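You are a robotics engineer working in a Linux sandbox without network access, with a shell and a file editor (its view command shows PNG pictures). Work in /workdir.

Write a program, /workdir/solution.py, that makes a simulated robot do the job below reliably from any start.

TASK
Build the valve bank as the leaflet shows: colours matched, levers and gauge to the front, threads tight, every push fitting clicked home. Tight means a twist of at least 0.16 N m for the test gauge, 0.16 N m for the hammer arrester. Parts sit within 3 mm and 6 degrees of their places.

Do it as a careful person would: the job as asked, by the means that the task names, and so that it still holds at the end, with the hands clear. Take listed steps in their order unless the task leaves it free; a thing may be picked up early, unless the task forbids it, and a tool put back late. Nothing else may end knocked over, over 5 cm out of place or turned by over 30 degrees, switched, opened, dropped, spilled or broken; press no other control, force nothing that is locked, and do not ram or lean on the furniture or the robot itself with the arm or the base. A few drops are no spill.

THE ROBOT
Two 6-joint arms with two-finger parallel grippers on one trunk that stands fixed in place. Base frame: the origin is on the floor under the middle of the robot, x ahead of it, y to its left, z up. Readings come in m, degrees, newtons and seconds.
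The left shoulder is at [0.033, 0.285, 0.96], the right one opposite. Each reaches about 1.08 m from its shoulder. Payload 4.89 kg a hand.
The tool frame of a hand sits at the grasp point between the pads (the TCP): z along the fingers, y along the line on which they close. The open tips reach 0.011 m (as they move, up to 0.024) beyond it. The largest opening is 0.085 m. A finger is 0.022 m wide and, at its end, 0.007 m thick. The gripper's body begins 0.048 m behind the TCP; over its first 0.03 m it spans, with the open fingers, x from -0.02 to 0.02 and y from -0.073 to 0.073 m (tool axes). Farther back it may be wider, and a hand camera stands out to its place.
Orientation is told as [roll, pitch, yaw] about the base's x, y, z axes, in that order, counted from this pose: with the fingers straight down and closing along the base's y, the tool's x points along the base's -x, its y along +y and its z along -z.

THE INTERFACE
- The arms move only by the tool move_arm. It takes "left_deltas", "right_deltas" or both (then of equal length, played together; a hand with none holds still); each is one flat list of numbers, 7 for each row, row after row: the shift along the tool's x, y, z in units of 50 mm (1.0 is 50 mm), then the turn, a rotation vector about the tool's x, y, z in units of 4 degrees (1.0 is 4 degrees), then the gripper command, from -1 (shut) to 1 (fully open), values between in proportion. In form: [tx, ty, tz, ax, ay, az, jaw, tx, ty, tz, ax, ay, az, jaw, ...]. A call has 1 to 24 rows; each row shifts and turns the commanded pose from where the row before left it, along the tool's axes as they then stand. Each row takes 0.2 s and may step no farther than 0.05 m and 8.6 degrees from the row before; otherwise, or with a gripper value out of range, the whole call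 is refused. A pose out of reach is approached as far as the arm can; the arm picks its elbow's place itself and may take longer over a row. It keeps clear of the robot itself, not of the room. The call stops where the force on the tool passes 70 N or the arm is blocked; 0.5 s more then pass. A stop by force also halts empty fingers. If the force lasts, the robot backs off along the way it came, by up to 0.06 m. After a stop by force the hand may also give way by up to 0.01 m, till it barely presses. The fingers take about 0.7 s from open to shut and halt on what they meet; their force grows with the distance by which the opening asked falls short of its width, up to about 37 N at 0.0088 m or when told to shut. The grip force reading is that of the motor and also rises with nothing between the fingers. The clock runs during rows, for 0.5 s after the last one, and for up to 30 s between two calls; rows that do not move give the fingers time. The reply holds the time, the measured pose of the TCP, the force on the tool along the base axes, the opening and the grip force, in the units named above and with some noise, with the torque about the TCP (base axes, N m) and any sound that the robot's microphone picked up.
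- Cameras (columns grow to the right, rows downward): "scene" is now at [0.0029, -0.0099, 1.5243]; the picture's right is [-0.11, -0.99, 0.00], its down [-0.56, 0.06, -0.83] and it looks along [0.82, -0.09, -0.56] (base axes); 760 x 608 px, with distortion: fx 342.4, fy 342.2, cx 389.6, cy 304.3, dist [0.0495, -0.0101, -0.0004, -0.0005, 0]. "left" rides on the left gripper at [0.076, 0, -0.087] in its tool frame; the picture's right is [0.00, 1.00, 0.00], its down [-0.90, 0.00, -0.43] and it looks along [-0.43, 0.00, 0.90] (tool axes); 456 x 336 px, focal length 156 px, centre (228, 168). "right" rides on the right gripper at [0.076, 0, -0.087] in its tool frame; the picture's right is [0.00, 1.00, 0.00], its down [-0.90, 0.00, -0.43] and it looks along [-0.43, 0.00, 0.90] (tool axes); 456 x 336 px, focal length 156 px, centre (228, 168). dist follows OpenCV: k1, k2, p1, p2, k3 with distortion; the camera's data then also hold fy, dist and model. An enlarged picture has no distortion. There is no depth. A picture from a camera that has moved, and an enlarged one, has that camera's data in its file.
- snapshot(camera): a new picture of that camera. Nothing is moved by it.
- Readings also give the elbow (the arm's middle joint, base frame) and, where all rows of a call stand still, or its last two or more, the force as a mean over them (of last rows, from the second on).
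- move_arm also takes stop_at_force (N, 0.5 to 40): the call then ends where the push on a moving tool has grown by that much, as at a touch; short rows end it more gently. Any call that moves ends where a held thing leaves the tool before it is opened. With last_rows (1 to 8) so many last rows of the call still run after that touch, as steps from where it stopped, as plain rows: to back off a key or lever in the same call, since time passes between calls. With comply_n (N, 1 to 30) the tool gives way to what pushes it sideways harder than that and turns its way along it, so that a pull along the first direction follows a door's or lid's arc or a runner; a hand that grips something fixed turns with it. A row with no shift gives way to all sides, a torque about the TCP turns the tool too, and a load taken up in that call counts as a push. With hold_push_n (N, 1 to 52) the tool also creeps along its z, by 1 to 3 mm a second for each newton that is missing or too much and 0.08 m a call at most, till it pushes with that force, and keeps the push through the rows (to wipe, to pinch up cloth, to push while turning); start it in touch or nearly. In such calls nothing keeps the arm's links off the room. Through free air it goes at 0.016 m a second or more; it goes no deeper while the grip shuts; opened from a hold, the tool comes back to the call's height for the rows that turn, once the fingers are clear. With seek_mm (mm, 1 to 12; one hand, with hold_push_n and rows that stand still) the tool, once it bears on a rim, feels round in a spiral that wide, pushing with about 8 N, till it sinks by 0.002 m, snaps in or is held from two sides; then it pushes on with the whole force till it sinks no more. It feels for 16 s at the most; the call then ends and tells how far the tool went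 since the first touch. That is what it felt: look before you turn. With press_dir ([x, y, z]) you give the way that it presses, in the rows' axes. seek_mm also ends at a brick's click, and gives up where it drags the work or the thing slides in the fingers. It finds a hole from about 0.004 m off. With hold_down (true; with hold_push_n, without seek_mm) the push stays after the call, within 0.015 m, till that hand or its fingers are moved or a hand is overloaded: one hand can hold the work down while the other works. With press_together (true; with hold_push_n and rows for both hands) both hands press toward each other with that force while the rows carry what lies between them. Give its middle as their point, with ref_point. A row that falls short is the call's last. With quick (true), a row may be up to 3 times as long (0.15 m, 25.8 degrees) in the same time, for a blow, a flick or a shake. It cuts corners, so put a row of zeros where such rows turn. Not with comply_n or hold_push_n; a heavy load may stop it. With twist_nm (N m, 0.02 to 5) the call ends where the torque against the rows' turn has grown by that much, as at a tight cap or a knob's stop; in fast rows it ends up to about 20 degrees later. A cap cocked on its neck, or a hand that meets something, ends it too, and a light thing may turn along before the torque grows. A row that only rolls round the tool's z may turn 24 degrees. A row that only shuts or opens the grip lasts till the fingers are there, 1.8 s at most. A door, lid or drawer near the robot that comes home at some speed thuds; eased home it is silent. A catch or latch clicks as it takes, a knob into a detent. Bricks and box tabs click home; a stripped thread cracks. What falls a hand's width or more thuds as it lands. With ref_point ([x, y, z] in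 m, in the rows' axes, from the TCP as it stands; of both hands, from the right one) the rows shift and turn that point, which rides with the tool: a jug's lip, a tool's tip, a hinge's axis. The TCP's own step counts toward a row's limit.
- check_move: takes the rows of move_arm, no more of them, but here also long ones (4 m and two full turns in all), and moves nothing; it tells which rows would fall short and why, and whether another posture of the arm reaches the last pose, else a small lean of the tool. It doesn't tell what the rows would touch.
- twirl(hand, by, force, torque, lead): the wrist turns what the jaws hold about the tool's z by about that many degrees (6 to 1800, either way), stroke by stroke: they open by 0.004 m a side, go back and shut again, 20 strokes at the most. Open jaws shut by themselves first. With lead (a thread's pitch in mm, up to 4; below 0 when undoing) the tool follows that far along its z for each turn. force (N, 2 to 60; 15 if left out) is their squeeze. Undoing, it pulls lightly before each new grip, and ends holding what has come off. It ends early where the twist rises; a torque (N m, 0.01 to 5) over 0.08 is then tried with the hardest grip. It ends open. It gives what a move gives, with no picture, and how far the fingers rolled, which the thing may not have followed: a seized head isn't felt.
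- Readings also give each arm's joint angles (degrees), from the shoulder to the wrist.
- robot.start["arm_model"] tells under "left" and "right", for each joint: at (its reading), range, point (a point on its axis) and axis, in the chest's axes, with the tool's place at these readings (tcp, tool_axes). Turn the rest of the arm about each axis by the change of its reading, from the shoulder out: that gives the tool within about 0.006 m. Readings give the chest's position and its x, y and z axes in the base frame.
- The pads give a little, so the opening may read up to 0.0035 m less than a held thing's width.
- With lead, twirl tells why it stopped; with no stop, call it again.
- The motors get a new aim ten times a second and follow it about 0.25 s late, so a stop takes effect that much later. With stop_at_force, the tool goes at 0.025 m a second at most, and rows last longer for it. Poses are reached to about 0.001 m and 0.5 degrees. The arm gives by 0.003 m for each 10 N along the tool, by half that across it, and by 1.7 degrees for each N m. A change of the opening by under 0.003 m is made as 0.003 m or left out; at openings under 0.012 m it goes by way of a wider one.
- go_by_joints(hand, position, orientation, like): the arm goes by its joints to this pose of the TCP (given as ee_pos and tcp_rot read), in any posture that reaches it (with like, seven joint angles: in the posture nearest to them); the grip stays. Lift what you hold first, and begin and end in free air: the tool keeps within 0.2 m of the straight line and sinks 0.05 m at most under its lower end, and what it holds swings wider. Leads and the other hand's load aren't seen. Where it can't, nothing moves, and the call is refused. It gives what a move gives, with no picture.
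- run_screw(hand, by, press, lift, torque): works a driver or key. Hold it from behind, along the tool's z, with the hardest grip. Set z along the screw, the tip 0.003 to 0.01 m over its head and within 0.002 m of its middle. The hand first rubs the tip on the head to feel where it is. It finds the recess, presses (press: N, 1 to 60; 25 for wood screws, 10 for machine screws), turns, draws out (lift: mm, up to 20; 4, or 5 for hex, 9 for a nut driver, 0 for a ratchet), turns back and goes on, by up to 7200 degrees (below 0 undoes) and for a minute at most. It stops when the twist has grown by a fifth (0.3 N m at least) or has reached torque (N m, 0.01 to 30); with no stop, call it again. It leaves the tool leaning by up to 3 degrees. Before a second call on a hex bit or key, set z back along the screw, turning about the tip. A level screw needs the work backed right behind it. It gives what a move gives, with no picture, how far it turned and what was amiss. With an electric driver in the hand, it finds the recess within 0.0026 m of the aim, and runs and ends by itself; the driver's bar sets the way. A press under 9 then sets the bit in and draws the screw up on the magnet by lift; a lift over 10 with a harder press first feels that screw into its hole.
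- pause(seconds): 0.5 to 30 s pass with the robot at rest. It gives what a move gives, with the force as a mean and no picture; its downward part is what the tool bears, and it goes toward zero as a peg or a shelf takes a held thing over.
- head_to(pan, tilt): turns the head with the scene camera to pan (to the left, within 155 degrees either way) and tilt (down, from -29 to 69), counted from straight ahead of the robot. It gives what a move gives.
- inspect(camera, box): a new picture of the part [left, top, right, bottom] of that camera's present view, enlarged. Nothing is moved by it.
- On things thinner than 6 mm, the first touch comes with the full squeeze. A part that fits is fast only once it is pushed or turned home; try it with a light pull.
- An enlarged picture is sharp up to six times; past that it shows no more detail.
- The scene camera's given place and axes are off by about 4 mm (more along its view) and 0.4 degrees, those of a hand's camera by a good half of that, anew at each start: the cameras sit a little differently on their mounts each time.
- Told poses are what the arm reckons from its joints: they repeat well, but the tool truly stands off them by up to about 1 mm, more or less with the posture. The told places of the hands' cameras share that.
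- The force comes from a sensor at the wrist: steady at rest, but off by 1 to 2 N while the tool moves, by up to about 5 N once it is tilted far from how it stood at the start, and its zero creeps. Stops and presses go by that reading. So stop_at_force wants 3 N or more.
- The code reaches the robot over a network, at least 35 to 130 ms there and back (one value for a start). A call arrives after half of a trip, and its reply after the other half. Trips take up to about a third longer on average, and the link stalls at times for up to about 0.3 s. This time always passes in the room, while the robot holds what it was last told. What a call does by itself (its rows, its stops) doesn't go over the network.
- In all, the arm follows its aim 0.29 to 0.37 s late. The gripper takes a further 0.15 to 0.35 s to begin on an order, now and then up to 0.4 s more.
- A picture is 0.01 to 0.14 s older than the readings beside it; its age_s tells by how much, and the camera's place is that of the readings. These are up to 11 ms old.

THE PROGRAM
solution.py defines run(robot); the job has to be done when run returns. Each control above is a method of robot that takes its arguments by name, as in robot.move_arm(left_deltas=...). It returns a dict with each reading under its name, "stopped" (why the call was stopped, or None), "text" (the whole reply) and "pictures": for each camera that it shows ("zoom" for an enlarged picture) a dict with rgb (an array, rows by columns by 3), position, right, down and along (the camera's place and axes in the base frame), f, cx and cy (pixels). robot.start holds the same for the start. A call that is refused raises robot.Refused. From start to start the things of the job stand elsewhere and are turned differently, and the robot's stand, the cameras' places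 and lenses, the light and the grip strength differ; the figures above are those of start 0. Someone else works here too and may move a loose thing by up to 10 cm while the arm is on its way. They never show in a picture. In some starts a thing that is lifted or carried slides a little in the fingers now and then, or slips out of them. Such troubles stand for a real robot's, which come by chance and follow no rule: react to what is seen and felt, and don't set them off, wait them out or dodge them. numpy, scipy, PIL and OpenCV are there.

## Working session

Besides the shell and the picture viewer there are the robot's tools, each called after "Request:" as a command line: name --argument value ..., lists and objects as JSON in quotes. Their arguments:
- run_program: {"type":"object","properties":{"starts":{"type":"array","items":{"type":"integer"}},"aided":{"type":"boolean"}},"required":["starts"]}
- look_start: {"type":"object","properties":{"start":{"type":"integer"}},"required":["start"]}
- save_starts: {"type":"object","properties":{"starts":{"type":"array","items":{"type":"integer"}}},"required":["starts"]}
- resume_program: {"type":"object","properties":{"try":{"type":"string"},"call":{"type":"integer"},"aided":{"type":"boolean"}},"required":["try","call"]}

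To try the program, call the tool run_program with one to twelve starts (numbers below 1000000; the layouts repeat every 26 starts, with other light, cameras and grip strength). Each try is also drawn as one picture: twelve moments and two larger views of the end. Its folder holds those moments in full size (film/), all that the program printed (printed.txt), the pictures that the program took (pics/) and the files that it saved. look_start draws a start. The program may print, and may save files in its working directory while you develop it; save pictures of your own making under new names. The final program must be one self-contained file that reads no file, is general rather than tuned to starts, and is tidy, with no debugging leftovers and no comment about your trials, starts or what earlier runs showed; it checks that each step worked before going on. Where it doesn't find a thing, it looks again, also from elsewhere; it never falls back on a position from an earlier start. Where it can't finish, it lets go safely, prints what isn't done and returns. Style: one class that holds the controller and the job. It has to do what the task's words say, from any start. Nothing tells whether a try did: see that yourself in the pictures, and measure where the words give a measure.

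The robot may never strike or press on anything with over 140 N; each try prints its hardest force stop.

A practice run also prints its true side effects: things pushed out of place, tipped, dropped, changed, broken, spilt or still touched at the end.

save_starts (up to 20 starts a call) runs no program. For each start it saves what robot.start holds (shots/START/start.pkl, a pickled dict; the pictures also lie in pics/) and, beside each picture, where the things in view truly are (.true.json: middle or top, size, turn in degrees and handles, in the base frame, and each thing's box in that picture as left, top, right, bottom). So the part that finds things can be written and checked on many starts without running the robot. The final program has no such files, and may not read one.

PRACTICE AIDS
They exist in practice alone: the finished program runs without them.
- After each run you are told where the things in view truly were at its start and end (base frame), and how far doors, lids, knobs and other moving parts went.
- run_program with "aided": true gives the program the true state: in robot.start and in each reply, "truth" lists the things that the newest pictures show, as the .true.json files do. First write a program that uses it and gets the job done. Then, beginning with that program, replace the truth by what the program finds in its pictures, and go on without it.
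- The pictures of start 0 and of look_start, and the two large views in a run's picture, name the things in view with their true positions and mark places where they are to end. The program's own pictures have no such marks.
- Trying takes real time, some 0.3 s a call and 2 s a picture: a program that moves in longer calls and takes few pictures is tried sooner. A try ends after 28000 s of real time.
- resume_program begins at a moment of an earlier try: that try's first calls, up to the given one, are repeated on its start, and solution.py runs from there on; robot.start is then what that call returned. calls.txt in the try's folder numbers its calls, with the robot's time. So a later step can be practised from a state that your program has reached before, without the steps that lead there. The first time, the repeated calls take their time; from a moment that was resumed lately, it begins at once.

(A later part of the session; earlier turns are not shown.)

Request:
run_program --starts '[156,157,158,159,160,162,163,164,165,166,167,168]'

```text
start 156: the program ran to its end; ended at 1260 s after 679 calls; force stops 0; side effects: none; picture: runs/035_start156/film.png
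truly, at the start (base frame, m): collet cover middle [0.951, -0.226, 0.747], turned 158.0 degrees; collet cover middle [0.825, -0.53, 0.747], turned -129.0 degrees; collet cover middle [0.72, -0.158, 0.747], turned -2.0 degrees; collet cover middle [0.962, -0.3, 0.747], turned 127.0 degrees; red handled valve middle [0.799, 0.338, 0.766], turned 131.0 degrees; red line tube middle [0.758, 0.422, 0.791], turned -92.0 degrees; end stop middle [0.755, -0.288, 0.753], turned -24.0 degrees; blue handled valve middle [0.68, 0.324, 0.782], turned -92.0 degrees; blue line tube middle [0.898, 0.418, 0.791], turned -92.0 degrees; end stop middle [0.657, -0.342, 0.753], turned -104.0 degrees; green handled valve middle [0.89, 0.318, 0.782], turned -92.0 degrees; green line tube middle [0.688, 0.424, 0.791], turned -92.0 degrees; end stop middle [0.703, -0.077, 0.753], turned 7.0 degrees; yellow handled valve middle [0.75, 0.322, 0.782], turned -92.0 degrees; yellow line tube middle [0.828, 0.42, 0.791], turned -92.0 degrees; end stop middle [0.751, -0.219, 0.753], turned -35.0 degrees
truly, at the end (base frame, m): collet cover middle [0.82, 0.02, 0.857], turned -168.0 degrees; collet cover middle [0.82, 0.08, 0.857], turned -70.0 degrees; collet cover middle [0.82, -0.04, 0.857], turned 13.0 degrees; collet cover middle [0.82, -0.1, 0.857], turned 155.0 degrees; red handled valve middle [0.815, 0.08, 0.822], turned -90.0 degrees; red line tube middle [0.82, 0.08, 0.87], turned -121.0 degrees; end stop middle [0.82, 0.08, 0.903], turned 2.0 degrees; blue handled valve middle [0.815, 0.02, 0.822], turned -90.0 degrees; blue line tube middle [0.82, 0.02, 0.87], turned -115.0 degrees; end stop middle [0.82, -0.04, 0.903], turned -87.0 degrees; green handled valve middle [0.815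, -0.04, 0.822], turned -90.0 degrees; green line tube middle [0.82, -0.04, 0.87], turned -139.0 degrees; end stop middle [0.82, 0.02, 0.903], turned 17.0 degrees; yellow handled valve middle [0.815, -0.1, 0.822], turned -90.0 degrees; yellow line tube middle [0.82, -0.1, 0.87], turned -133.0 degrees; end stop middle [0.82, -0.1, 0.903], turned -29.0 degrees
Trying again, as the stop landed on the rim of its seat.
The valve bank is built.
calls 679 clock 1259.7 real 1849

start 157: the program ran to its end; ended at 1255 s after 667 calls; force stops 0; side effects: none; picture: runs/035_start157/film.png
truly, at the start (base frame, m): collet cover middle [0.701, -0.078, 0.747], turned -138.0 degrees; collet cover middle [0.682, -0.417, 0.747], turned -148.0 degrees; collet cover middle [0.682, -0.364, 0.747], turned 66.0 degrees; collet cover middle [0.783, -0.519, 0.747], turned 31.0 degrees; red handled valve middle [0.838, 0.302, 0.782], turned -87.0 degrees; red line tube middle [0.768, 0.398, 0.791], turned -87.0 degrees; end stop middle [0.789, -0.296, 0.753], turned 30.0 degrees; blue handled valve middle [0.633, 0.308, 0.752], turned 79.0 degrees; blue line tube middle [0.907, 0.406, 0.791], turned -87.0 degrees; end stop middle [0.734, -0.287, 0.753], turned -139.0 degrees; green handled valve middle [0.901, 0.335, 0.766], turned 100.0 degrees; green line tube middle [0.698, 0.393, 0.791], turned -87.0 degrees; end stop middle [0.775, -0.38, 0.753], turned -7.0 degrees; yellow handled valve middle [0.768, 0.297, 0.782], turned -87.0 degrees; yellow line tube middle [0.837, 0.402, 0.791], turned -87.0 degrees; end stop middle [0.721, -0.171, 0.753], turned -117.0 degrees
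truly, at the end (base frame, m): collet cover middle [0.821, 0.08, 0.857], turned -135.0 degrees; collet cover middle [0.821, 0.02, 0.857], turned -135.0 degrees; collet cover middle [0.821, -0.099, 0.857], turned 109.0 degrees; collet cover middle [0.821, -0.04, 0.857], turned 93.0 degrees; red handled valve middle [0.815, 0.08, 0.822], turned -90.0 degrees; red line tube middle [0.82, 0.08, 0.87], turned -118.0 degrees; end stop middle [0.82, -0.1, 0.903], turned 45.0 degrees; blue handled valve middle [0.815, 0.02, 0.822], turned -90.0 degrees; blue line tube middle [0.821, 0.02, 0.87], turned -104.0 degrees; end stop middle [0.821, 0.02, 0.903], turned -130.0 degrees; green handled valve middle [0.815, -0.04, 0.822], turned -90.0 degrees; green line tube middle [0.821, -0.04, 0.87], turned -114.0 degrees; end stop middle [0.821, 0.08, 0.903], turned 27.0 degrees; yellow handled valve middle [0.815, -0.1, 0.822], turned -91.0 degrees; yellow line tube middle [0.82, -0.1, 0.87], turned -132.0 degrees; end stop middle [0.821, -0.04, 0.903], turned -107.0 degrees
The valve bank is built.
calls 667 clock 1255.1 real 1771

start 158: the program ran to its end; ended at 1167 s after 640 calls; force stops 0; side effects: none; picture: runs/035_start158/film.png
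truly, at the start (base frame, m): collet cover middle [0.705, -0.173, 0.747], turned -89.0 degrees; collet cover middle [0.772, -0.394, 0.747], turned -29.0 degrees; collet cover middle [0.75, -0.261, 0.747], turned -43.0 degrees; collet cover middle [0.748, -0.189, 0.747], turned -172.0 degrees; red handled valve middle [0.888, 0.421, 0.782], turned -82.0 degrees; red line tube middle [0.809, 0.511, 0.791], turned -82.0 degrees; end stop middle [0.924, -0.135, 0.753], turned -125.0 degrees; blue handled valve middle [0.749, 0.401, 0.782], turned -82.0 degrees; blue line tube middle [0.948, 0.531, 0.791], turned -82.0 degrees; end stop middle [0.964, -0.187, 0.753], turned 28.0 degrees; green handled valve middle [0.957, 0.432, 0.782], turned -82.0 degrees; green line tube middle [0.74, 0.501, 0.791], turned -82.0 degrees; end stop middle [0.942, 0.041, 0.753], turned -100.0 degrees; yellow handled valve middle [0.818, 0.411, 0.782], turned -82.0 degrees; yellow line tube middle [0.878, 0.521, 0.791], turned -82.0 degrees; end stop middle [0.708, -0.452, 0.753], turned -36.0 degrees
truly, at the end (base frame, m): collet cover middle [0.82, 0.0, 0.857], turned -74.0 degrees; collet cover middle [0.821, 0.06, 0.857], turned 31.0 degrees; collet cover middle [0.82, 0.12, 0.857], turned -3.0 degrees; collet cover middle [0.821, 0.18, 0.857], turned -172.0 degrees; red handled valve middle [0.815, 0.18, 0.822], turned -89.0 degrees; red line tube middle [0.82, 0.18, 0.87], turned -120.0 degrees; end stop middle [0.82, 0.12, 0.903], turned -103.0 degrees; blue handled valve middle [0.815, 0.12, 0.822], turned -90.0 degrees; blue line tube middle [0.82, 0.12, 0.87], turned -117.0 degrees; end stop middle [0.82, 0.0, 0.903], turned 33.0 degrees; green handled valve middle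 [0.815, 0.06, 0.822], turned -90.0 degrees; green line tube middle [0.82, 0.06, 0.87], turned -121.0 degrees; end stop middle [0.82, 0.06, 0.903], turned -58.0 degrees; yellow handled valve middle [0.815, 0.0, 0.822], turned -90.0 degrees; yellow line tube middle [0.82, 0.0, 0.87], turned -108.0 degrees; end stop middle [0.82, 0.18, 0.903], turned 12.0 degrees
The valve bank is built.
calls 640 clock 1167.3 real 1680

start 159: the program ran to its end; ended at 1283 s after 700 calls; force stops 0; side effects: none; picture: runs/035_start159/film.png
truly, at the start (base frame, m): collet cover middle [0.88, -0.602, 0.747], turned -18.0 degrees; collet cover middle [0.923, -0.146, 0.747], turned 125.0 degrees; collet cover middle [0.66, -0.531, 0.747], turned -174.0 degrees; collet cover middle [0.65, -0.271, 0.747], turned -120.0 degrees; red handled valve middle [0.936, 0.177, 0.782], turned -91.0 degrees; red line tube middle [0.873, 0.279, 0.791], turned -91.0 degrees; end stop middle [1.003, -0.407, 0.753], turned 158.0 degrees; blue handled valve middle [0.743, 0.159, 0.759], turned -148.0 degrees; blue line tube middle [1.013, 0.276, 0.791], turned -91.0 degrees; end stop middle [0.704, -0.599, 0.753], turned 20.0 degrees; green handled valve middle [0.986, 0.155, 0.766], turned -159.0 degrees; green line tube middle [0.803, 0.28, 0.791], turned -91.0 degrees; end stop middle [0.941, -0.589, 0.753], turned -110.0 degrees; yellow handled valve middle [0.866, 0.179, 0.782], turned -91.0 degrees; yellow line tube middle [0.943, 0.277, 0.791], turned -91.0 degrees; end stop middle [0.863, -0.382, 0.753], turned 91.0 degrees
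truly, at the end (base frame, m): collet cover middle [0.821, -0.14, 0.857], turned 33.0 degrees; collet cover middle [0.82, -0.199, 0.857], turned 103.0 degrees; collet cover middle [0.82, -0.08, 0.857], turned -119.0 degrees; collet cover middle [0.821, -0.02, 0.857], turned -114.0 degrees; red handled valve middle [0.815, -0.02, 0.822], turned -90.0 degrees; red line tube middle [0.82, -0.02, 0.87], turned -104.0 degrees; end stop middle [0.82, -0.08, 0.903], turned -179.0 degrees; blue handled valve middle [0.815, -0.08, 0.822], turned -90.0 degrees; blue line tube middle [0.82, -0.08, 0.87], turned -116.0 degrees; end stop middle [0.82, -0.02, 0.903], turned 61.0 degrees; green handled valve middle [0.815, -0.14, 0.822], turned -90.0 degrees; green line tube middle [0.82, -0.14, 0.87], turned -124.0 degrees; end stop middle [0.82, -0.2, 0.903], turned -82.0 degrees; yellow handled valve middle [0.815, -0.2, 0.822], turned -90.0 degrees; yellow line tube middle [0.82, -0.2, 0.87], turned -114.0 degrees; end stop middle [0.821, -0.14, 0.903], turned 110.0 degrees
The valve bank is built.
calls 700 clock 1282.8 real 1812

start 160: the program ran to its end; ended at 1226 s after 681 calls; force stops 0; side effects: none; picture: runs/035_start160/film.png
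truly, at the start (base frame, m): collet cover middle [0.716, -0.275, 0.747], turned -46.0 degrees; collet cover middle [0.764, -0.625, 0.747], turned 51.0 degrees; collet cover middle [0.651, -0.485, 0.747], turned -167.0 degrees; collet cover middle [0.667, -0.067, 0.747], turned 28.0 degrees; red handled valve middle [0.937, 0.202, 0.782], turned -87.0 degrees; red line tube middle [0.867, 0.299, 0.791], turned -87.0 degrees; end stop middle [0.957, -0.163, 0.753], turned 163.0 degrees; blue handled valve middle [0.768, 0.203, 0.766], turned 148.0 degrees; blue line tube middle [1.007, 0.306, 0.791], turned -87.0 degrees; end stop middle [0.931, -0.5, 0.753], turned -138.0 degrees; green handled valve middle [1.007, 0.206, 0.782], turned -87.0 degrees; green line tube middle [0.798, 0.296, 0.791], turned -87.0 degrees; end stop middle [0.752, -0.37, 0.753], turned 164.0 degrees; yellow handled valve middle [0.867, 0.199, 0.782], turned -87.0 degrees; yellow line tube middle [0.937, 0.302, 0.791], turned -87.0 degrees; end stop middle [0.756, -0.5, 0.753], turned -47.0 degrees
truly, at the end (base frame, m): collet cover middle [0.82, -0.08, 0.857], turned -12.0 degrees; collet cover middle [0.82, -0.2, 0.857], turned 104.0 degrees; collet cover middle [0.82, -0.139, 0.857], turned -125.0 degrees; collet cover middle [0.82, -0.02, 0.857], turned 31.0 degrees; red handled valve middle [0.815, -0.02, 0.822], turned -90.0 degrees; red line tube middle [0.82, -0.02, 0.869], turned -108.0 degrees; end stop middle [0.82, -0.2, 0.903], turned 149.0 degrees; blue handled valve middle [0.815, -0.08, 0.822], turned -89.0 degrees; blue line tube middle [0.82, -0.08, 0.87], turned -112.0 degrees; end stop middle [0.82, -0.14, 0.903], turned -102.0 degrees; green handled valve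 middle [0.815, -0.14, 0.822], turned -91.0 degrees; green line tube middle [0.82, -0.14, 0.87], turned -124.0 degrees; end stop middle [0.82, -0.02, 0.903], turned -179.0 degrees; yellow handled valve middle [0.815, -0.2, 0.822], turned -90.0 degrees; yellow line tube middle [0.82, -0.2, 0.87], turned -117.0 degrees; end stop middle [0.82, -0.08, 0.903], turned -18.0 degrees
The valve bank is built.
calls 681 clock 1225.9 real 1765

start 162: the program ran to its end; ended at 2790 s after 1237 calls; force stops 0; side effects: none; picture: runs/035_start162/film.png
truly, at the start (base frame, m): collet cover middle [0.916, -0.237, 0.747], turned 48.0 degrees; collet cover middle [0.96, -0.389, 0.747], turned -102.0 degrees; collet cover middle [0.942, -0.014, 0.747], turned -48.0 degrees; red handled valve middle [0.932, 0.256, 0.782], turned -99.0 degrees; red line tube middle [0.884, 0.365, 0.791], turned -99.0 degrees; end stop middle [0.716, -0.093, 0.753], turned 127.0 degrees; blue handled valve middle [0.648, 0.213, 0.752], turned 8.0 degrees; blue line tube middle [1.023, 0.343, 0.791], turned -99.0 degrees; end stop middle [0.768, -0.442, 0.753], turned -51.0 degrees; green handled valve middle [0.971, 0.248, 0.766], turned 146.0 degrees; green line tube middle [0.815, 0.376, 0.791], turned -99.0 degrees; end stop middle [0.73, -0.579, 0.753], turned -48.0 degrees; yellow handled valve middle [0.843, 0.241, 0.766], turned -158.0 degrees; yellow line tube middle [0.953, 0.354, 0.791], turned -99.0 degrees; end stop middle [0.705, -0.196, 0.753], turned -155.0 degrees; test gauge middle [0.829, -0.315, 0.765], turned 160.0 degrees
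truly, at the end (base frame, m): collet cover middle [0.916, -0.237, 0.747], turned 48.0 degrees; collet cover middle [0.946, -0.562, 0.747], turned 2.0 degrees; collet cover middle [0.96, -0.389, 0.747], turned -102.0 degrees; collet cover middle [0.942, -0.014, 0.747], turned -48.0 degrees; red handled valve middle [0.815, 0.03, 0.822], turned -89.0 degrees; red line tube middle [0.884, 0.365, 0.791], turned -99.0 degrees; end stop middle [0.716, -0.093, 0.753], turned 127.0 degrees; blue handled valve middle [0.815, -0.03, 0.822], turned -90.0 degrees; blue line tube middle [1.023, 0.343, 0.791], turned -99.0 degrees; end stop middle [0.768, -0.442, 0.753], turned -51.0 degrees; green handled valve middle [0.971, 0.249, 0.766], turned 150.0 degrees; green line tube middle [0.815, 0.376, 0.791], turned -99.0 degrees; end stop middle [0.73, -0.579, 0.753], turned -48.0 degrees; yellow handled valve middle [0.815, -0.15, 0.822], turned -90.0 degrees; yellow line tube middle [0.953, 0.354, 0.791], turned -99.0 degrees; end stop middle [0.705, -0.196, 0.753], turned -155.0 degrees
Trying again, as the arrester slipped out of the fingers.
Trying again, as the red valve is no longer where it was.
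Trying again, as the blue valve slipped out of the fingers.
Trying again, as the green valve can't be picked up.
Trying again, as the yellow valve is no longer where it was.
Trying again, as the red valve was not found.
Trying again, as the blue valve slipped out of the fingers.
Trying again, as the green valve can't be picked up.
Trying again, as the yellow valve is no longer where it was.
Trying again, as the red valve is no longer where it was.
Trying again, as the blue valve is no longer where it was.
Trying again, as the blue valve is no longer where it was.
Trying again, as the red valve was not found.
Trying again, as the green valve is no longer where it was.
Trying again, as the green valve is no longer where it was.
Trying again, as the red valve landed on the rim of its seat.
Trying again, as the red valve landed on the rim of its seat.
Giving up, as the green valve could not be fitted.
Not done: green valve, red tube, blue tube, green tube, yellow tube, cover, cover, cover, cover, stop, stop, stop, stop.
calls 1237 clock 2789.5 real 3508

start 163: the program ran to its end; ended at 1209 s after 669 calls; force stops 0; side effects: none; picture: runs/035_start163/film.png
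truly, at the start (base frame, m): collet cover middle [0.807, -0.522, 0.747], turned -172.0 degrees; collet cover middle [0.972, -0.281, 0.747], turned -106.0 degrees; collet cover middle [0.677, -0.247, 0.747], turned 15.0 degrees; collet cover middle [0.93, -0.092, 0.747], turned -21.0 degrees; red handled valve middle [0.845, 0.206, 0.782], turned -98.0 degrees; red line tube middle [0.794, 0.314, 0.791], turned -98.0 degrees; end stop middle [0.914, -0.302, 0.753], turned -24.0 degrees; blue handled valve middle [0.706, 0.225, 0.782], turned -98.0 degrees; blue line tube middle [0.933, 0.295, 0.791], turned -98.0 degrees; end stop middle [0.673, -0.189, 0.753], turned -93.0 degrees; green handled valve middle [0.914, 0.197, 0.782], turned -98.0 degrees; green line tube middle [0.725, 0.324, 0.791], turned -98.0 degrees; end stop middle [0.679, -0.142, 0.753], turned 132.0 degrees; yellow handled valve middle [0.754, 0.192, 0.766], turned -156.0 degrees; yellow line tube middle [0.864, 0.305, 0.791], turned -98.0 degrees; end stop middle [1.0, -0.365, 0.753], turned -147.0 degrees
truly, at the end (base frame, m): collet cover middle [0.82, 0.03, 0.857], turned -149.0 degrees; collet cover middle [0.82, -0.09, 0.857], turned -63.0 degrees; collet cover middle [0.821, -0.03, 0.857], turned 51.0 degrees; collet cover middle [0.82, -0.15, 0.857], turned -43.0 degrees; red handled valve middle [0.815, 0.03, 0.822], turned -90.0 degrees; red line tube middle [0.82, 0.03, 0.87], turned -119.0 degrees; end stop middle [0.82, -0.09, 0.903], turned -5.0 degrees; blue handled valve middle [0.815, -0.03, 0.822], turned -90.0 degrees; blue line tube middle [0.82, -0.03, 0.87], turned -119.0 degrees; end stop middle [0.82, -0.15, 0.903], turned -89.0 degrees; green handled valve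 middle [0.815, -0.09, 0.822], turned -89.0 degrees; green line tube middle [0.82, -0.09, 0.87], turned -137.0 degrees; end stop middle [0.82, -0.03, 0.903], turned 103.0 degrees; yellow handled valve middle [0.815, -0.15, 0.822], turned -90.0 degrees; yellow line tube middle [0.82, -0.15, 0.87], turned -135.0 degrees; end stop middle [0.82, 0.03, 0.903], turned -121.0 degrees
Trying again, as the cover is no longer where it was.
Trying again, as the stop landed on the rim of its seat.
The valve bank is built.
calls 669 clock 1209.4 real 1762

start 164: the program ran to its end; ended at 1237 s after 668 calls; force stops 0; side effects: none; picture: runs/035_start164/film.png
truly, at the start (base frame, m): collet cover middle [0.714, 0.062, 0.747], turned 106.0 degrees; collet cover middle [0.697, -0.239, 0.747], turned 79.0 degrees; collet cover middle [0.978, -0.055, 0.747], turned 113.0 degrees; collet cover middle [0.853, -0.156, 0.747], turned -77.0 degrees; red handled valve middle [0.942, 0.401, 0.782], turned -85.0 degrees; red line tube middle [0.869, 0.495, 0.791], turned -85.0 degrees; end stop middle [0.939, -0.211, 0.753], turned -9.0 degrees; blue handled valve middle [0.672, 0.357, 0.752], turned -170.0 degrees; blue line tube middle [1.008, 0.507, 0.791], turned -85.0 degrees; end stop middle [0.735, -0.344, 0.753], turned -7.0 degrees; green handled valve middle [1.012, 0.407, 0.782], turned -85.0 degrees; green line tube middle [0.799, 0.489, 0.791], turned -85.0 degrees; end stop middle [0.671, -0.441, 0.753], turned 22.0 degrees; yellow handled valve middle [0.897, 0.372, 0.766], turned -46.0 degrees; yellow line tube middle [0.939, 0.501, 0.791], turned -85.0 degrees; end stop middle [0.709, -0.041, 0.753], turned -72.0 degrees
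truly, at the end (base frame, m): collet cover middle [0.82, 0.0, 0.857], turned 88.0 degrees; collet cover middle [0.82, 0.18, 0.857], turned 102.0 degrees; collet cover middle [0.82, 0.061, 0.857], turned 164.0 degrees; collet cover middle [0.819, 0.12, 0.857], turned -98.0 degrees; red handled valve middle [0.815, 0.18, 0.822], turned -90.0 degrees; red line tube middle [0.82, 0.18, 0.87], turned -110.0 degrees; end stop middle [0.82, 0.06, 0.903], turned 12.0 degrees; blue handled valve middle [0.815, 0.12, 0.822], turned -91.0 degrees; blue line tube middle [0.82, 0.12, 0.87], turned -116.0 degrees; end stop middle [0.82, 0.12, 0.903], turned 36.0 degrees; green handled valve middle [0.815, 0.06, 0.822], turned -90.0 degrees; green line tube middle [0.82, 0.06, 0.87], turned -111.0 degrees; end stop middle [0.82, 0.18, 0.903], turned 66.0 degrees; yellow handled valve middle [0.815, 0.0, 0.822], turned -90.0 degrees; yellow line tube middle [0.82, 0.0, 0.87], turned -121.0 degrees; end stop middle [0.82, 0.0, 0.903], turned -59.0 degrees
Trying again, as the fingers did not shut properly on the cover.
The valve bank is built.
calls 668 clock 1236.8 real 1750

start 165: the program ran to its end; ended at 1240 s after 680 calls; force stops 1, the hardest at 70 N; side effects: none; picture: runs/035_start165/film.png
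truly, at the start (base frame, m): collet cover middle [0.776, -0.311, 0.747], turned -70.0 degrees; collet cover middle [0.678, 0.001, 0.747], turned 6.0 degrees; collet cover middle [0.727, -0.389, 0.747], turned 65.0 degrees; collet cover middle [0.799, -0.449, 0.747], turned 90.0 degrees; red handled valve middle [0.906, 0.307, 0.782], turned -9.0 degrees; red line tube middle [0.869, 0.408, 0.791], turned -101.0 degrees; end stop middle [0.729, -0.458, 0.753], turned -63.0 degrees; blue handled valve middle [0.777, 0.324, 0.782], turned -101.0 degrees; blue line tube middle [1.007, 0.382, 0.791], turned -101.0 degrees; end stop middle [0.926, -0.218, 0.753], turned 90.0 degrees; green handled valve middle [0.964, 0.303, 0.766], turned 137.0 degrees; green line tube middle [0.8, 0.421, 0.791], turned -101.0 degrees; end stop middle [0.666, -0.132, 0.753], turned 172.0 degrees; yellow handled valve middle [0.845, 0.311, 0.782], turned -101.0 degrees; yellow line tube middle [0.938, 0.395, 0.791], turned -101.0 degrees; end stop middle [0.961, -0.26, 0.753], turned 87.0 degrees
truly, at the end (base frame, m): collet cover middle [0.82, -0.1, 0.857], turned -30.0 degrees; collet cover middle [0.821, 0.08, 0.857], turned 8.0 degrees; collet cover middle [0.82, 0.02, 0.857], turned 116.0 degrees; collet cover middle [0.82, -0.04, 0.857], turned 140.0 degrees; red handled valve middle [0.815, 0.08, 0.822], turned -90.0 degrees; red line tube middle [0.82, 0.08, 0.87], turned -119.0 degrees; end stop middle [0.82, -0.04, 0.903], turned -26.0 degrees; blue handled valve middle [0.815, 0.02, 0.822], turned -90.0 degrees; blue line tube middle [0.82, 0.02, 0.87], turned -117.0 degrees; end stop middle [0.82, 0.08, 0.903], turned 111.0 degrees; green handled valve middle [0.815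, -0.04, 0.822], turned -89.0 degrees; green line tube middle [0.82, -0.04, 0.87], turned -136.0 degrees; end stop middle [0.82, 0.02, 0.903], turned -173.0 degrees; yellow handled valve middle [0.815, -0.1, 0.822], turned -90.0 degrees; yellow line tube middle [0.82, -0.1, 0.87], turned -137.0 degrees; end stop middle [0.82, -0.1, 0.903], turned 100.0 degrees
Trying again, as the blue tube landed on the rim of its seat.
The valve bank is built.
calls 680 clock 1240.2 real 1828

start 166: the program ran to its end; ended at 1355 s after 743 calls; force stops 0; side effects: none; picture: runs/035_start166/film.png
truly, at the start (base frame, m): collet cover middle [0.716, -0.21, 0.747], turned 70.0 degrees; collet cover middle [0.695, -0.419, 0.747], turned 55.0 degrees; collet cover middle [0.899, -0.279, 0.747], turned 137.0 degrees; collet cover middle [0.682, -0.358, 0.747], turned -147.0 degrees; red handled valve middle [0.915, 0.162, 0.782], turned -91.0 degrees; red line tube middle [0.851, 0.262, 0.791], turned -91.0 degrees; end stop middle [0.75, -0.549, 0.753], turned -68.0 degrees; blue handled valve middle [0.745, 0.166, 0.766], turned 61.0 degrees; blue line tube middle [0.991, 0.261, 0.791], turned -91.0 degrees; end stop middle [0.81, -0.6, 0.753], turned -38.0 degrees; green handled valve middle [0.985, 0.161, 0.782], turned -91.0 degrees; green line tube middle [0.781, 0.263, 0.791], turned -91.0 degrees; end stop middle [0.769, -0.36, 0.753], turned -146.0 degrees; yellow handled valve middle [0.836, 0.157, 0.782], turned 115.0 degrees; yellow line tube middle [0.921, 0.262, 0.791], turned -91.0 degrees; end stop middle [0.689, -0.27, 0.753], turned 47.0 degrees
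truly, at the end (base frame, m): collet cover middle [0.821, -0.08, 0.857], turned 89.0 degrees; collet cover middle [0.821, -0.2, 0.857], turned 98.0 degrees; collet cover middle [0.82, -0.14, 0.857], turned 135.0 degrees; collet cover middle [0.821, -0.02, 0.857], turned -101.0 degrees; red handled valve middle [0.815, -0.02, 0.822], turned -90.0 degrees; red line tube middle [0.82, -0.02, 0.87], turned -108.0 degrees; end stop middle [0.821, -0.08, 0.903], turned -25.0 degrees; blue handled valve middle [0.815, -0.08, 0.822], turned -89.0 degrees; blue line tube middle [0.82, -0.08, 0.87], turned -120.0 degrees; end stop middle [0.821, -0.02, 0.903], turned 5.0 degrees; green handled valve middle [0.815, -0.14, 0.822], turned -90.0 degrees; green line tube middle [0.82, -0.14, 0.87], turned -126.0 degrees; end stop middle [0.82, -0.14, 0.903], turned -125.0 degrees; yellow handled valve middle [0.815, -0.2, 0.822], turned -90.0 degrees; yellow line tube middle [0.82, -0.2, 0.87], turned -126.0 degrees; end stop middle [0.821, -0.2, 0.903], turned 39.0 degrees
Trying again, as the red valve slipped out of the fingers.
Trying again, as the yellow valve slipped out of the fingers.
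Trying again, as the cover landed on the rim of its seat.
Trying again, as the stop is no longer where it was.
The valve bank is built.
calls 743 clock 1354.8 real 1889

start 167: the program ran to its end; ended at 1258 s after 675 calls; force stops 0; side effects: none; picture: runs/035_start167/film.png
truly, at the start (base frame, m): collet cover middle [0.799, -0.335, 0.747], turned -8.0 degrees; collet cover middle [0.667, -0.525, 0.747], turned 93.0 degrees; collet cover middle [0.739, -0.328, 0.747], turned -45.0 degrees; collet cover middle [0.924, -0.113, 0.747], turned -54.0 degrees; red handled valve middle [0.9, 0.308, 0.782], turned -85.0 degrees; red line tube middle [0.827, 0.402, 0.791], turned -85.0 degrees; end stop middle [0.997, -0.322, 0.753], turned 114.0 degrees; blue handled valve middle [0.755, 0.27, 0.766], turned 8.0 degrees; blue line tube middle [0.967, 0.414, 0.791], turned -85.0 degrees; end stop middle [0.724, -0.031, 0.753], turned 56.0 degrees; green handled valve middle [0.97, 0.314, 0.782], turned -85.0 degrees; green line tube middle [0.758, 0.396, 0.791], turned -85.0 degrees; end stop middle [0.947, -0.443, 0.753], turned -163.0 degrees; yellow handled valve middle [0.831, 0.302, 0.782], turned -85.0 degrees; yellow line tube middle [0.897, 0.408, 0.791], turned -85.0 degrees; end stop middle [0.665, -0.082, 0.753], turned -178.0 degrees
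truly, at the end (base frame, m): collet cover middle [0.821, -0.1, 0.857], turned 31.0 degrees; collet cover middle [0.821, 0.02, 0.857], turned 157.0 degrees; collet cover middle [0.821, 0.08, 0.857], turned -1.0 degrees; collet cover middle [0.821, -0.04, 0.857], turned -60.0 degrees; red handled valve middle [0.815, 0.08, 0.822], turned -90.0 degrees; red line tube middle [0.82, 0.08, 0.87], turned -112.0 degrees; end stop middle [0.82, -0.1, 0.903], turned 124.0 degrees; blue handled valve middle [0.815, 0.02, 0.822], turned -90.0 degrees; blue line tube middle [0.82, 0.02, 0.87], turned -101.0 degrees; end stop middle [0.821, -0.04, 0.903], turned 56.0 degrees; green handled valve middle [0.815, -0.04, 0.822], turned -90.0 degrees; green line tube middle [0.82, -0.04, 0.87], turned -130.0 degrees; end stop middle [0.821, 0.02, 0.903], turned -131.0 degrees; yellow handled valve middle [0.815, -0.1, 0.822], turned -90.0 degrees; yellow line tube middle [0.82, -0.1, 0.87], turned -116.0 degrees; end stop middle [0.82, 0.08, 0.903], turned -158.0 degrees
Trying again, as the stop landed on the rim of its seat.
Trying again, as the stop landed on the rim of its seat.
The valve bank is built.
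calls 675 clock 1257.9 real 1802

start 168: the program ran to its end; ended at 1260 s after 711 calls; force stops 0; side effects: none; picture: runs/035_start168/film.png
truly, at the start (base frame, m): collet cover middle [0.94, -0.013, 0.747], turned -8.0 degrees; collet cover middle [0.721, -0.126, 0.747], turned 33.0 degrees; collet cover middle [0.969, -0.207, 0.747], turned -3.0 degrees; collet cover middle [0.677, 0.013, 0.747], turned 50.0 degrees; red handled valve middle [0.857, 0.253, 0.782], turned -96.0 degrees; red line tube middle [0.803, 0.359, 0.791], turned -96.0 degrees; end stop middle [0.658, -0.119, 0.753], turned 125.0 degrees; blue handled valve middle [0.701, 0.291, 0.766], turned 103.0 degrees; blue line tube middle [0.942, 0.345, 0.791], turned -96.0 degrees; end stop middle [0.67, -0.239, 0.753], turned -44.0 degrees; green handled valve middle [0.927, 0.246, 0.782], turned -96.0 degrees; green line tube middle [0.733, 0.366, 0.791], turned -96.0 degrees; end stop middle [0.777, -0.375, 0.753], turned 0.0 degrees; yellow handled valve middle [0.788, 0.26, 0.782], turned -96.0 degrees; yellow line tube middle [0.872, 0.352, 0.791], turned -96.0 degrees; end stop middle [0.951, -0.418, 0.753], turned -133.0 degrees
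truly, at the end (base frame, m): collet cover middle [0.82, -0.04, 0.857], turned 0.0 degrees; collet cover middle [0.82, -0.1, 0.857], turned 45.0 degrees; collet cover middle [0.82, 0.02, 0.857], turned 34.0 degrees; collet cover middle [0.821, 0.08, 0.857], turned 49.0 degrees; red handled valve middle [0.815, 0.08, 0.822], turned -90.0 degrees; red line tube middle [0.82, 0.08, 0.87], turned -109.0 degrees; end stop middle [0.82, -0.1, 0.903], turned 119.0 degrees; blue handled valve middle [0.815, 0.02, 0.822], turned -90.0 degrees; blue line tube middle [0.82, 0.02, 0.87], turned -114.0 degrees; end stop middle [0.82, -0.04, 0.903], turned -33.0 degrees; green handled valve middle [0.815, -0.04, 0.822], turned -90.0 degrees; green line tube middle [0.82, -0.04, 0.87], turned -137.0 degrees; end stop middle [0.82, 0.08, 0.903], turned 43.0 degrees; yellow handled valve middle [0.815, -0.1, 0.822], turned -90.0 degrees; yellow line tube middle [0.82, -0.1, 0.87], turned -127.0 degrees; end stop middle [0.82, 0.02, 0.903], turned -115.0 degrees
Trying again, as the blue tube slipped out of the fingers.
Trying again, as the fingers did not shut properly on the stop.
The valve bank is built.
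calls 711 clock 1259.6 real 1838
```

```bash
cd /workdir/dev; cut -c1-190 ../runs/035_start162/log.txt | grep -v "register\|settled\|  d\[\|shut" | head -120
```

```text
[  17   22.6]  found (10s of 18) [cover@[944, -14, 747]t0 tr1.62, cover@[917, -237, 747]t0 tr1.61, cover@[960, -389, 747]t0 tr1.61, cover@[946, -563, 747]t0 tr1.57, green tube@[818, 377, 791
[  19   46.9]  find_missing gauge arrester red valve blue valve green valve yellow valve red tube blue tube green tube yellow tube cover cover cover cover stop stop stop stop
[  19   46.9]  fetch gauge@[821, 102, 823]t0
[  19   46.9]    find_missing gauge
[  19   46.9]    examine [0.832, -0.315, 0.763]
[  23   58.5]      found (2s of 1) [gauge@[830, -315, 765]t89 tr1.24]
[  23   58.5]    plan (0s) [<right w50 c0.2>, <left w22 c9.5>]
[  23   58.5]    pick <right w50 c0.2 lean2 roll-87 op68> gauge@[830, -315, 765]t89 tr1.24
[  25   67.0]      pre 0.77 d[-0.82 -0.42  0.16] r[ 0.22 -0.27 -0.58]
[  28   72.6]      took d[ 0.05 -0.62 -0.3 ] r[ 0.03 -0.17 -0.05] w 0.0484 g 43.6 F [0.31 0.21 0.51]
[  29   74.4]  plan (0s) [<right w50 c0.0>, <left w22 c9.3>]
[  29   74.4]  hand_over <left w22 c9.3>
[  33   84.8]    held 0.77 0.77 0.74 tool axes: d[-0.53 -0.21  0.02] r[ 0.85  0.27 -0.12] w 0.0484
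[  37   91.8]    took d[ 0.54  0.73 -0.05] r[-0.59  0.13 -0.14] w 0.0224 g 43.9 F [1.85 1.63 0.28]
[  39   94.4]  plan (0s) [<left w22 c0.3>]
[  39   94.4]  mount <left w22 c0.3 lean0 roll103 op40> gauge@[821, 102, 823]t0
[  43  104.2]    held 0.74 0.74 0.75 tool axes: d[ 0.99 -1.77 -1.45] r[ 1.07 -0.34 -0.17] w 0.022
[  45  106.7]    !! stopped in row 4 (left hand): the force on the tool changed by as much as was asked; the commanded pose now li | heard None
[  45  108.2]    screw d[-0.12  0.25  3.86] r[-0.04 -0.23 -0.15]
[  45  108.2]    screw_in left gauge@[821, 102, 823]t0 @[820.6, 103.0, 854.8] z[-0.02, -0.01, -1.0]
[  78  183.8]      !! stopped in row 22 (left hand): the torque grew by the amount asked; the commanded pose is now the measured one | heard None
[  95  205.6]  check gauge@[821, 102, 823]t0
[  97  205.6]    check 2 0.74 d[-1.    0.32  0.56] r[ 0.54 -0.33  1.13]
[  97  205.6]  fetch arrester@[820, -222, 835]t0
[  97  205.6]    find_missing arrester
[  97  205.6]    examine [0.635, -0.505, 0.753]
[ 102  221.0]      found (1s of 1) [arrester@[635, -505, 754]t92 tr1.40]
[ 102  221.0]    plan (6s) [<right w27 c1.2>, <left w27 c10.7>, <right w27 c19.9>]
[ 102  221.0]    pick <right w27 c0.2 lean14 roll-9 op45> arrester@[635, -505, 754]t92 tr1.40
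[ 104  232.1]      pre 0.73 d[-0.96  0.13 -0.07] r[ 0.02  0.07 -0.11]
[ 109  239.3]      took d[-0.21  0.06  0.18] r[0.09 0.02 0.11] w 0.0267 g 43.4 F [0.19 0.63 0.43]
[ 110  239.3]      !! stopped in row 5 (right hand): the held thing left the tool; the commanded pose is now the measured one | heard None
[ 111  242.9]      TROUBLE the arrester slipped out of the fingers
[ 111  242.9]  fetch arrester@[820, -222, 835]t0
[ 111  242.9]    find_missing arrester
[ 118  248.4]      found (0s of 1) [arrester@[635, -505, 753]t90 tr1.15]
[ 118  248.4]      examine [0.635, -0.505, 0.753]
[ 122  260.2]        found (1s of 1) [arrester@[635, -505, 754]t91 tr1.39]
[ 122  260.2]    examine [0.635, -0.505, 0.754]
[ 126  267.4]      found (1s of 1) [arrester@[635, -504, 754]t91 tr1.40]
[ 126  267.4]    plan (7s) [<right w27 c1.2>, <left w27 c10.7>, <right w27 c19.9>]
[ 126  267.4]    pick <right w27 c0.2 lean14 roll-9 op45> arrester@[635, -504, 754]t91 tr1.40
[ 128  278.6]      pre 0.70 d[-0.89  0.22  0.01] r[ 0.04  0.13 -0.09]
[ 132  285.4]      took d[ 0.02  0.18 -0.  ] r[ 0.17  0.09 -0.05] w 0.0267 g 44.0 F [0.07 0.29 0.62]
[ 133  287.1]  plan (0s) [<right w27 c0.0>, <left w27 c9.5>, <right w27 c18.7>]
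[ 133  287.1]  hand_over <left w27 c9.5>
[ 139  302.2]    held 0.52 0.57 0.55 tool axes: d[-3.11 -0.07  4.04] r[-0.15  0.41 -0.56] w 0.0267
[ 139  302.2]  plan (0s) [<right w27 c0.0>, <left w27 c9.0>, <right w27 c18.2>]
[ 139  302.2]  hand_over <left w27 c9.0>
[ 146  319.3]    held 0.61 0.61 0.59 tool axes: d[ 1.01 -0.28 -1.84] r[-0.03  1.3  -0.17] w 0.0267
[ 149  325.4]    took d[ 0.1  -0.04  0.89] r[-0.02 -0.38  0.07] w 0.0265 g 44.0 F [ 1.19  1.33 -0.01]
[ 151  328.1]  plan (0s) [<left w27 c0.0>, <right w27 c9.2>]
[ 151  328.1]  hand_over <right w27 c9.2>
[ 158  348.4]    held 0.50 0.60 0.63 tool axes: d[ 5.25 -0.93 -2.71] r[-0.   -0.35 -0.28] w 0.026
[ 158  348.4]  plan (0s) [<left w27 c0.0>, <right w27 c9.2>]
[ 158  348.4]  hand_over <right w27 c9.2>
[ 163  360.8]    held 0.66 0.66 0.64 tool axes: d[-0.18  0.06 -0.04] r[ 0.    0.19 -0.09] w 0.026
[ 166  366.7]    took d[ 0.55 -1.34 -0.62] r[-0.16 -0.21 -0.3 ] w 0.0265 g 43.5 F [ 1.07 -1.98  0.84]
[ 168  369.4]  plan (0s) [<right w27 c0.2>]
[ 168  369.4]  mount <right w27 c0.2 lean0 roll-55 op45> arrester@[820, -222, 835]t0
[ 172  378.1]    held 0.36 0.72 0.79 tool axes: d[-1.37  0.33 -4.96] r[-0.51 -0.59 -0.  ] w 0.0265
[ 172  378.1]  plan (0s) [<right w27 c0.5>]
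[ 172  378.1]  mount <right w27 c0.5 lean1 roll-55 op45> arrester@[820, -222, 835]t0
[ 175  380.8]    held 0.79 0.79 0.78 tool axes: d[-0.05 -0.18  0.25] r[0.13 0.11 0.  ] w 0.0265
[ 177  383.2]    !! stopped in row 4 (right hand): the force on the tool changed by as much as was asked; the commanded pose now l | heard None
[ 177  384.7]    screw d[-0.2  -0.32  3.59] r[ 0.08 -0.02 -0.21]
[ 177  384.7]    screw_in right arrester@[820, -222, 835]t0 @[819.8, -222.4, 873.4] z[0.0, -0.01, -1.0]
[ 209  453.9]      !! stopped in row 22 (right hand): the torque grew by the amount asked; the commanded pose is now the measured on | heard None
[ 249  501.1]  check arrester@[820, -222, 835]t0
[ 251  501.1]    check 2 0.79 d[ 0.22  0.06 -0.52] r[ 0.18 -0.34 -0.  ]
[ 251  501.1]  fetch red valve@[816, 30, 822]t0
[ 251  501.1]    find_missing red valve
[ 251  501.1]    examine [0.934, 0.256, 0.782]
[ 256  516.0]      found (3s of 2) []
[ 256  516.0]    find_missing red valve
[ 263  525.2]      found (1s of 1) [red valve@[934, 256, 782]t0 tr1.38]
[ 263  525.2]      examine [0.934, 0.256, 0.782]
[ 267  537.2]        found (3s of 2) []
[ 267  537.2]      examine [0.882, 0.273, 0.76] 0.115
[ 271  546.1]        found (8s of 5) [yellow tube@[959, 358, 783]t0 tr1.27, yellow valve@[840, 240, 766]t86 tr0.98, red valve@[934, 254, 782]t1 tr0.87, red tube@[885, 370, 792]t3 tr0.81]
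[ 271  546.1]    examine [0.934, 0.254, 0.782]
[ 275  560.2]      found (3s of 2) []
[ 275  560.2]    find_missing red valve
[ 282  569.4]      found (1s of 1) [red valve@[934, 256, 782]t0 tr1.39]
[ 282  569.4]      examine [0.934, 0.256, 0.782]
[ 286  581.4]        found (3s of 2) []
[ 286  581.4]      examine [0.882, 0.273, 0.76] 0.115
[ 290  592.0]        found (9s of 5) [yellow tube@[959, 358, 791]t0 tr1.29, red tube@[886, 370, 788]t0 tr1.07, yellow valve@[842, 237, 766]t89 tr1.04, red valve@[934, 253, 782]t1 tr0.81, gre
[ 290  592.0]    examine [0.934, 0.253, 0.782]
[ 294  608.0]      found (5s of 2) [red valve@[934, 254, 782]t178 tr0.78, green valve@[977, 248, 760]t85 tr0.84]
[ 294  608.0]    plan (19s) [<left w27 c1.2>, <right w25 c12.6>]
[ 294  608.0]    pick <left w27 c0.9 lean32 roll-31 op45> red valve@[934, 254, 782]t178 tr0.78
[ 296  637.2]      TROUBLE the red valve is no longer where it was
[ 296  637.2]  fetch blue valve@[816, -30, 822]t0
[ 296  637.2]    find_missing blue valve
[ 296  637.2]    examine [0.649, 0.214, 0.752]
[ 300  645.5]      found (2s of 1) [blue valve@[646, 210, 753]t90 tr1.03]
[ 300  645.5]    plan (0s) [<right w38 c6.7>]
[ 300  645.5]    pick <right w38 c2.2 lean48 roll-67 op55> blue valve@[646, 210, 753]t90 tr1.03
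[ 303  656.8]      pre 0.40 d[ 2.53  1.32 -0.72] r[-0.63 -0.4  -3.28]
[ 307  663.6]      took d[ 0.79 -0.03 -0.05] r[ 0.13 -0.02 -0.16] w 0.0368 g 43.1 F [-0.47  0.34  1.76]
[ 308  665.3]  plan (0s) [<right w38 c1.6>]
[ 308  665.3]  mount <right w38 c1.6 lean42 roll72 op55> blue valve@[816, -30, 822]t0
[ 309  665.3]    !! stopped in row 22 (right hand): the held thing left the tool; the commanded pose is now the measured one | heard thud
[ 310  672.7]    TROUBLE the blue valve slipped out of the fingers
[ 310  672.7]  fetch green valve@[816, -90, 822]t0
[ 310  672.7]    find_missing green valve
[ 310  672.7]    examine [0.977, 0.248, 0.76]
[ 315  686.8]      found (8s of 3) [green valve@[977, 248, 763]t84 tr0.88, red valve@[931, 254, 783]t3 tr0.77]
[ 315  686.8]    plan (0s) []
[ 315  686.8]    move_aside green valve@[977, 248, 763]t84 tr0.88
[ 315  686.8]    TROUBLE the green valve can't be picked up
[ 315  686.8]  fetch yellow valve@[816, -150, 822]t0
[ 315  686.8]    find_missing yellow valve
[ 315  686.8]    examine [0.842, 0.237, 0.766]
[ 319  702.6]      found (3s of 2) [yellow valve@[843, 239, 766]t86 tr0.94]
[ 319  702.6]    plan (1s) [<left w25 c1.5>, <right w25 c10.9>]
[ 319  702.6]    pick <left w25 c0.2 lean6 roll-61 op43> yellow valve@[843, 239, 766]t86 tr0.94
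[ 321  709.3]      TROUBLE the yellow valve is no longer where it was
[ 321  709.3]  fetch red valve@[816, 30, 822]t0
```

```bash
cd /workdir/dev && grep -n -B14 -A12 "70 N\|passed" ../runs/035_start165/log.txt | cut -c1-200 | head -60
```

```text
201-[ 224  438.7]    !! stopped in row 5 (left hand): the force on the tool changed by as much as was asked; the commanded pose now li | heard None
202-[ 224  440.3]    push d[-0.31 -0.28 12.78] r[ 0.07 -0.15 -0.09] F [0.1 0.  0. ]
203-[ 224  440.3]    push_in left @[820.3, 79.7, 856.1] z[-0.01, -0.01, -1.0] [-0.9, -0.2, 0.1] 45
204-[ 225  441.2]        d[-0.31 -0.28 12.88] r[ 0.07 -0.15 -0.09] F [-0.7 -0.1  3.7] M [0.13, -0.08, -0.02] w 0.0245
205-[ 226  442.2]        d[-0.31  0.02 12.18] r[ 0.07 -0.15 -0.09] F [-1.   0.2  7.3] M [0.13, 0.02, -0.02] w 0.0245
206-[ 227  443.1]        d[-0.31 -0.28 11.68] r[ 0.07 -0.15 -0.09] F [-1.6  0.4  9.9] M [0.15, 0.05, -0.03] w 0.0245
207-[ 228  444.0]        d[-0.11 -0.18  6.78] r[ 0.07 -0.15 -0.09] F [-1.5  1.1  6.1] M [0.02, -0.06, -0.02] w 0.0245
208-[ 229  445.0]        d[-0.01 -0.08  6.18] r[ 0.04  0.07 -0.09] F [0.1 0.2 8. ] M [0.12, 0.0, -0.01] w 0.0245
209-[ 230  445.9]        d[-0.21  0.02  5.98] r[ 0.07 -0.15  0.01] F [ 0.   0.4 11.9] M [0.15, -0.05, 0.0] w 0.0245
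210-[ 231  446.9]        d[-0.21  0.12  5.38] r[ 0.04 -0.25  0.01] F [-0.9  1.1 16.6] M [0.12, 0.02, -0.01] w 0.0245
211-[ 232  447.8]        d[-0.21  0.02  4.98] r[ 0.04 -0.25  0.01] F [-1.9  1.  20.6] M [0.2, 0.03, -0.01] w 0.0245
212-[ 233  448.7]        d[-0.21 -0.18  4.78] r[ 0.04 -0.25  0.01] F [-2.4  1.5 24.1] M [0.19, 0.13, -0.01] w 0.0245
213-[ 234  449.7]        d[-0.21  0.02  4.28] r[-0.06 -0.22 -0.09] F [-3.   0.  27.3] M [0.08, 0.14, -0.01] w 0.0245
214-[ 235  450.6]        d[-0.41  0.12  3.98] r[-0.02 -0.44  0.01] F [-1.   1.9 29.6] M [0.08, 0.03, -0.01] w 0.0245
215:[ 236  450.6]      !! stopped in row 1 (left hand): the force on the tool passed its limit at 70 N (the readings are from after the  | heard snap
216-[ 236  451.8]        d[-0.31  0.22  0.08] r[-0.15 -0.5  -0.09] F [-3.6  0.2  3.5] M [0.06, -0.07, 0.0] w 0.0245
217-[ 237  452.7]        d[-0.31  0.22  0.08] r[-0.18 -0.6  -0.09] F [ 0.  -0.1  0.4] M [0.02, -0.13, 0.01] w 0.0245
218-[ 239  455.6]  check red valve@[816, 80, 822]t0
219-[ 241  455.6]    register [-0.43  0.38  0.36]
220-[ 241  455.6]    register [-0.45  0.03  0.14]
221-[ 241  455.6]    check 2 0.85 d[-0.3  -0.02  0.19] r[-0.14  0.15 -0.08]
222-[ 241  455.6]  fetch blue valve@[815, 20, 822]t0
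223-[ 241  455.6]    find_missing blue valve
224-[ 241  455.6]    examine [0.778, 0.323, 0.782]
225-[ 245  464.7]      found (5s of 2) [yellow valve@[847, 310, 782]t1 tr1.17, blue valve@[778, 323, 782]t0 tr1.03]
226-[ 245  464.7]    plan (0s) [<left w25 c0.1>]
227-[ 245  464.7]    pick <left w25 c0.1 lean0 roll-32 op43> blue valve@[778, 323, 782]t0 tr1.03
```

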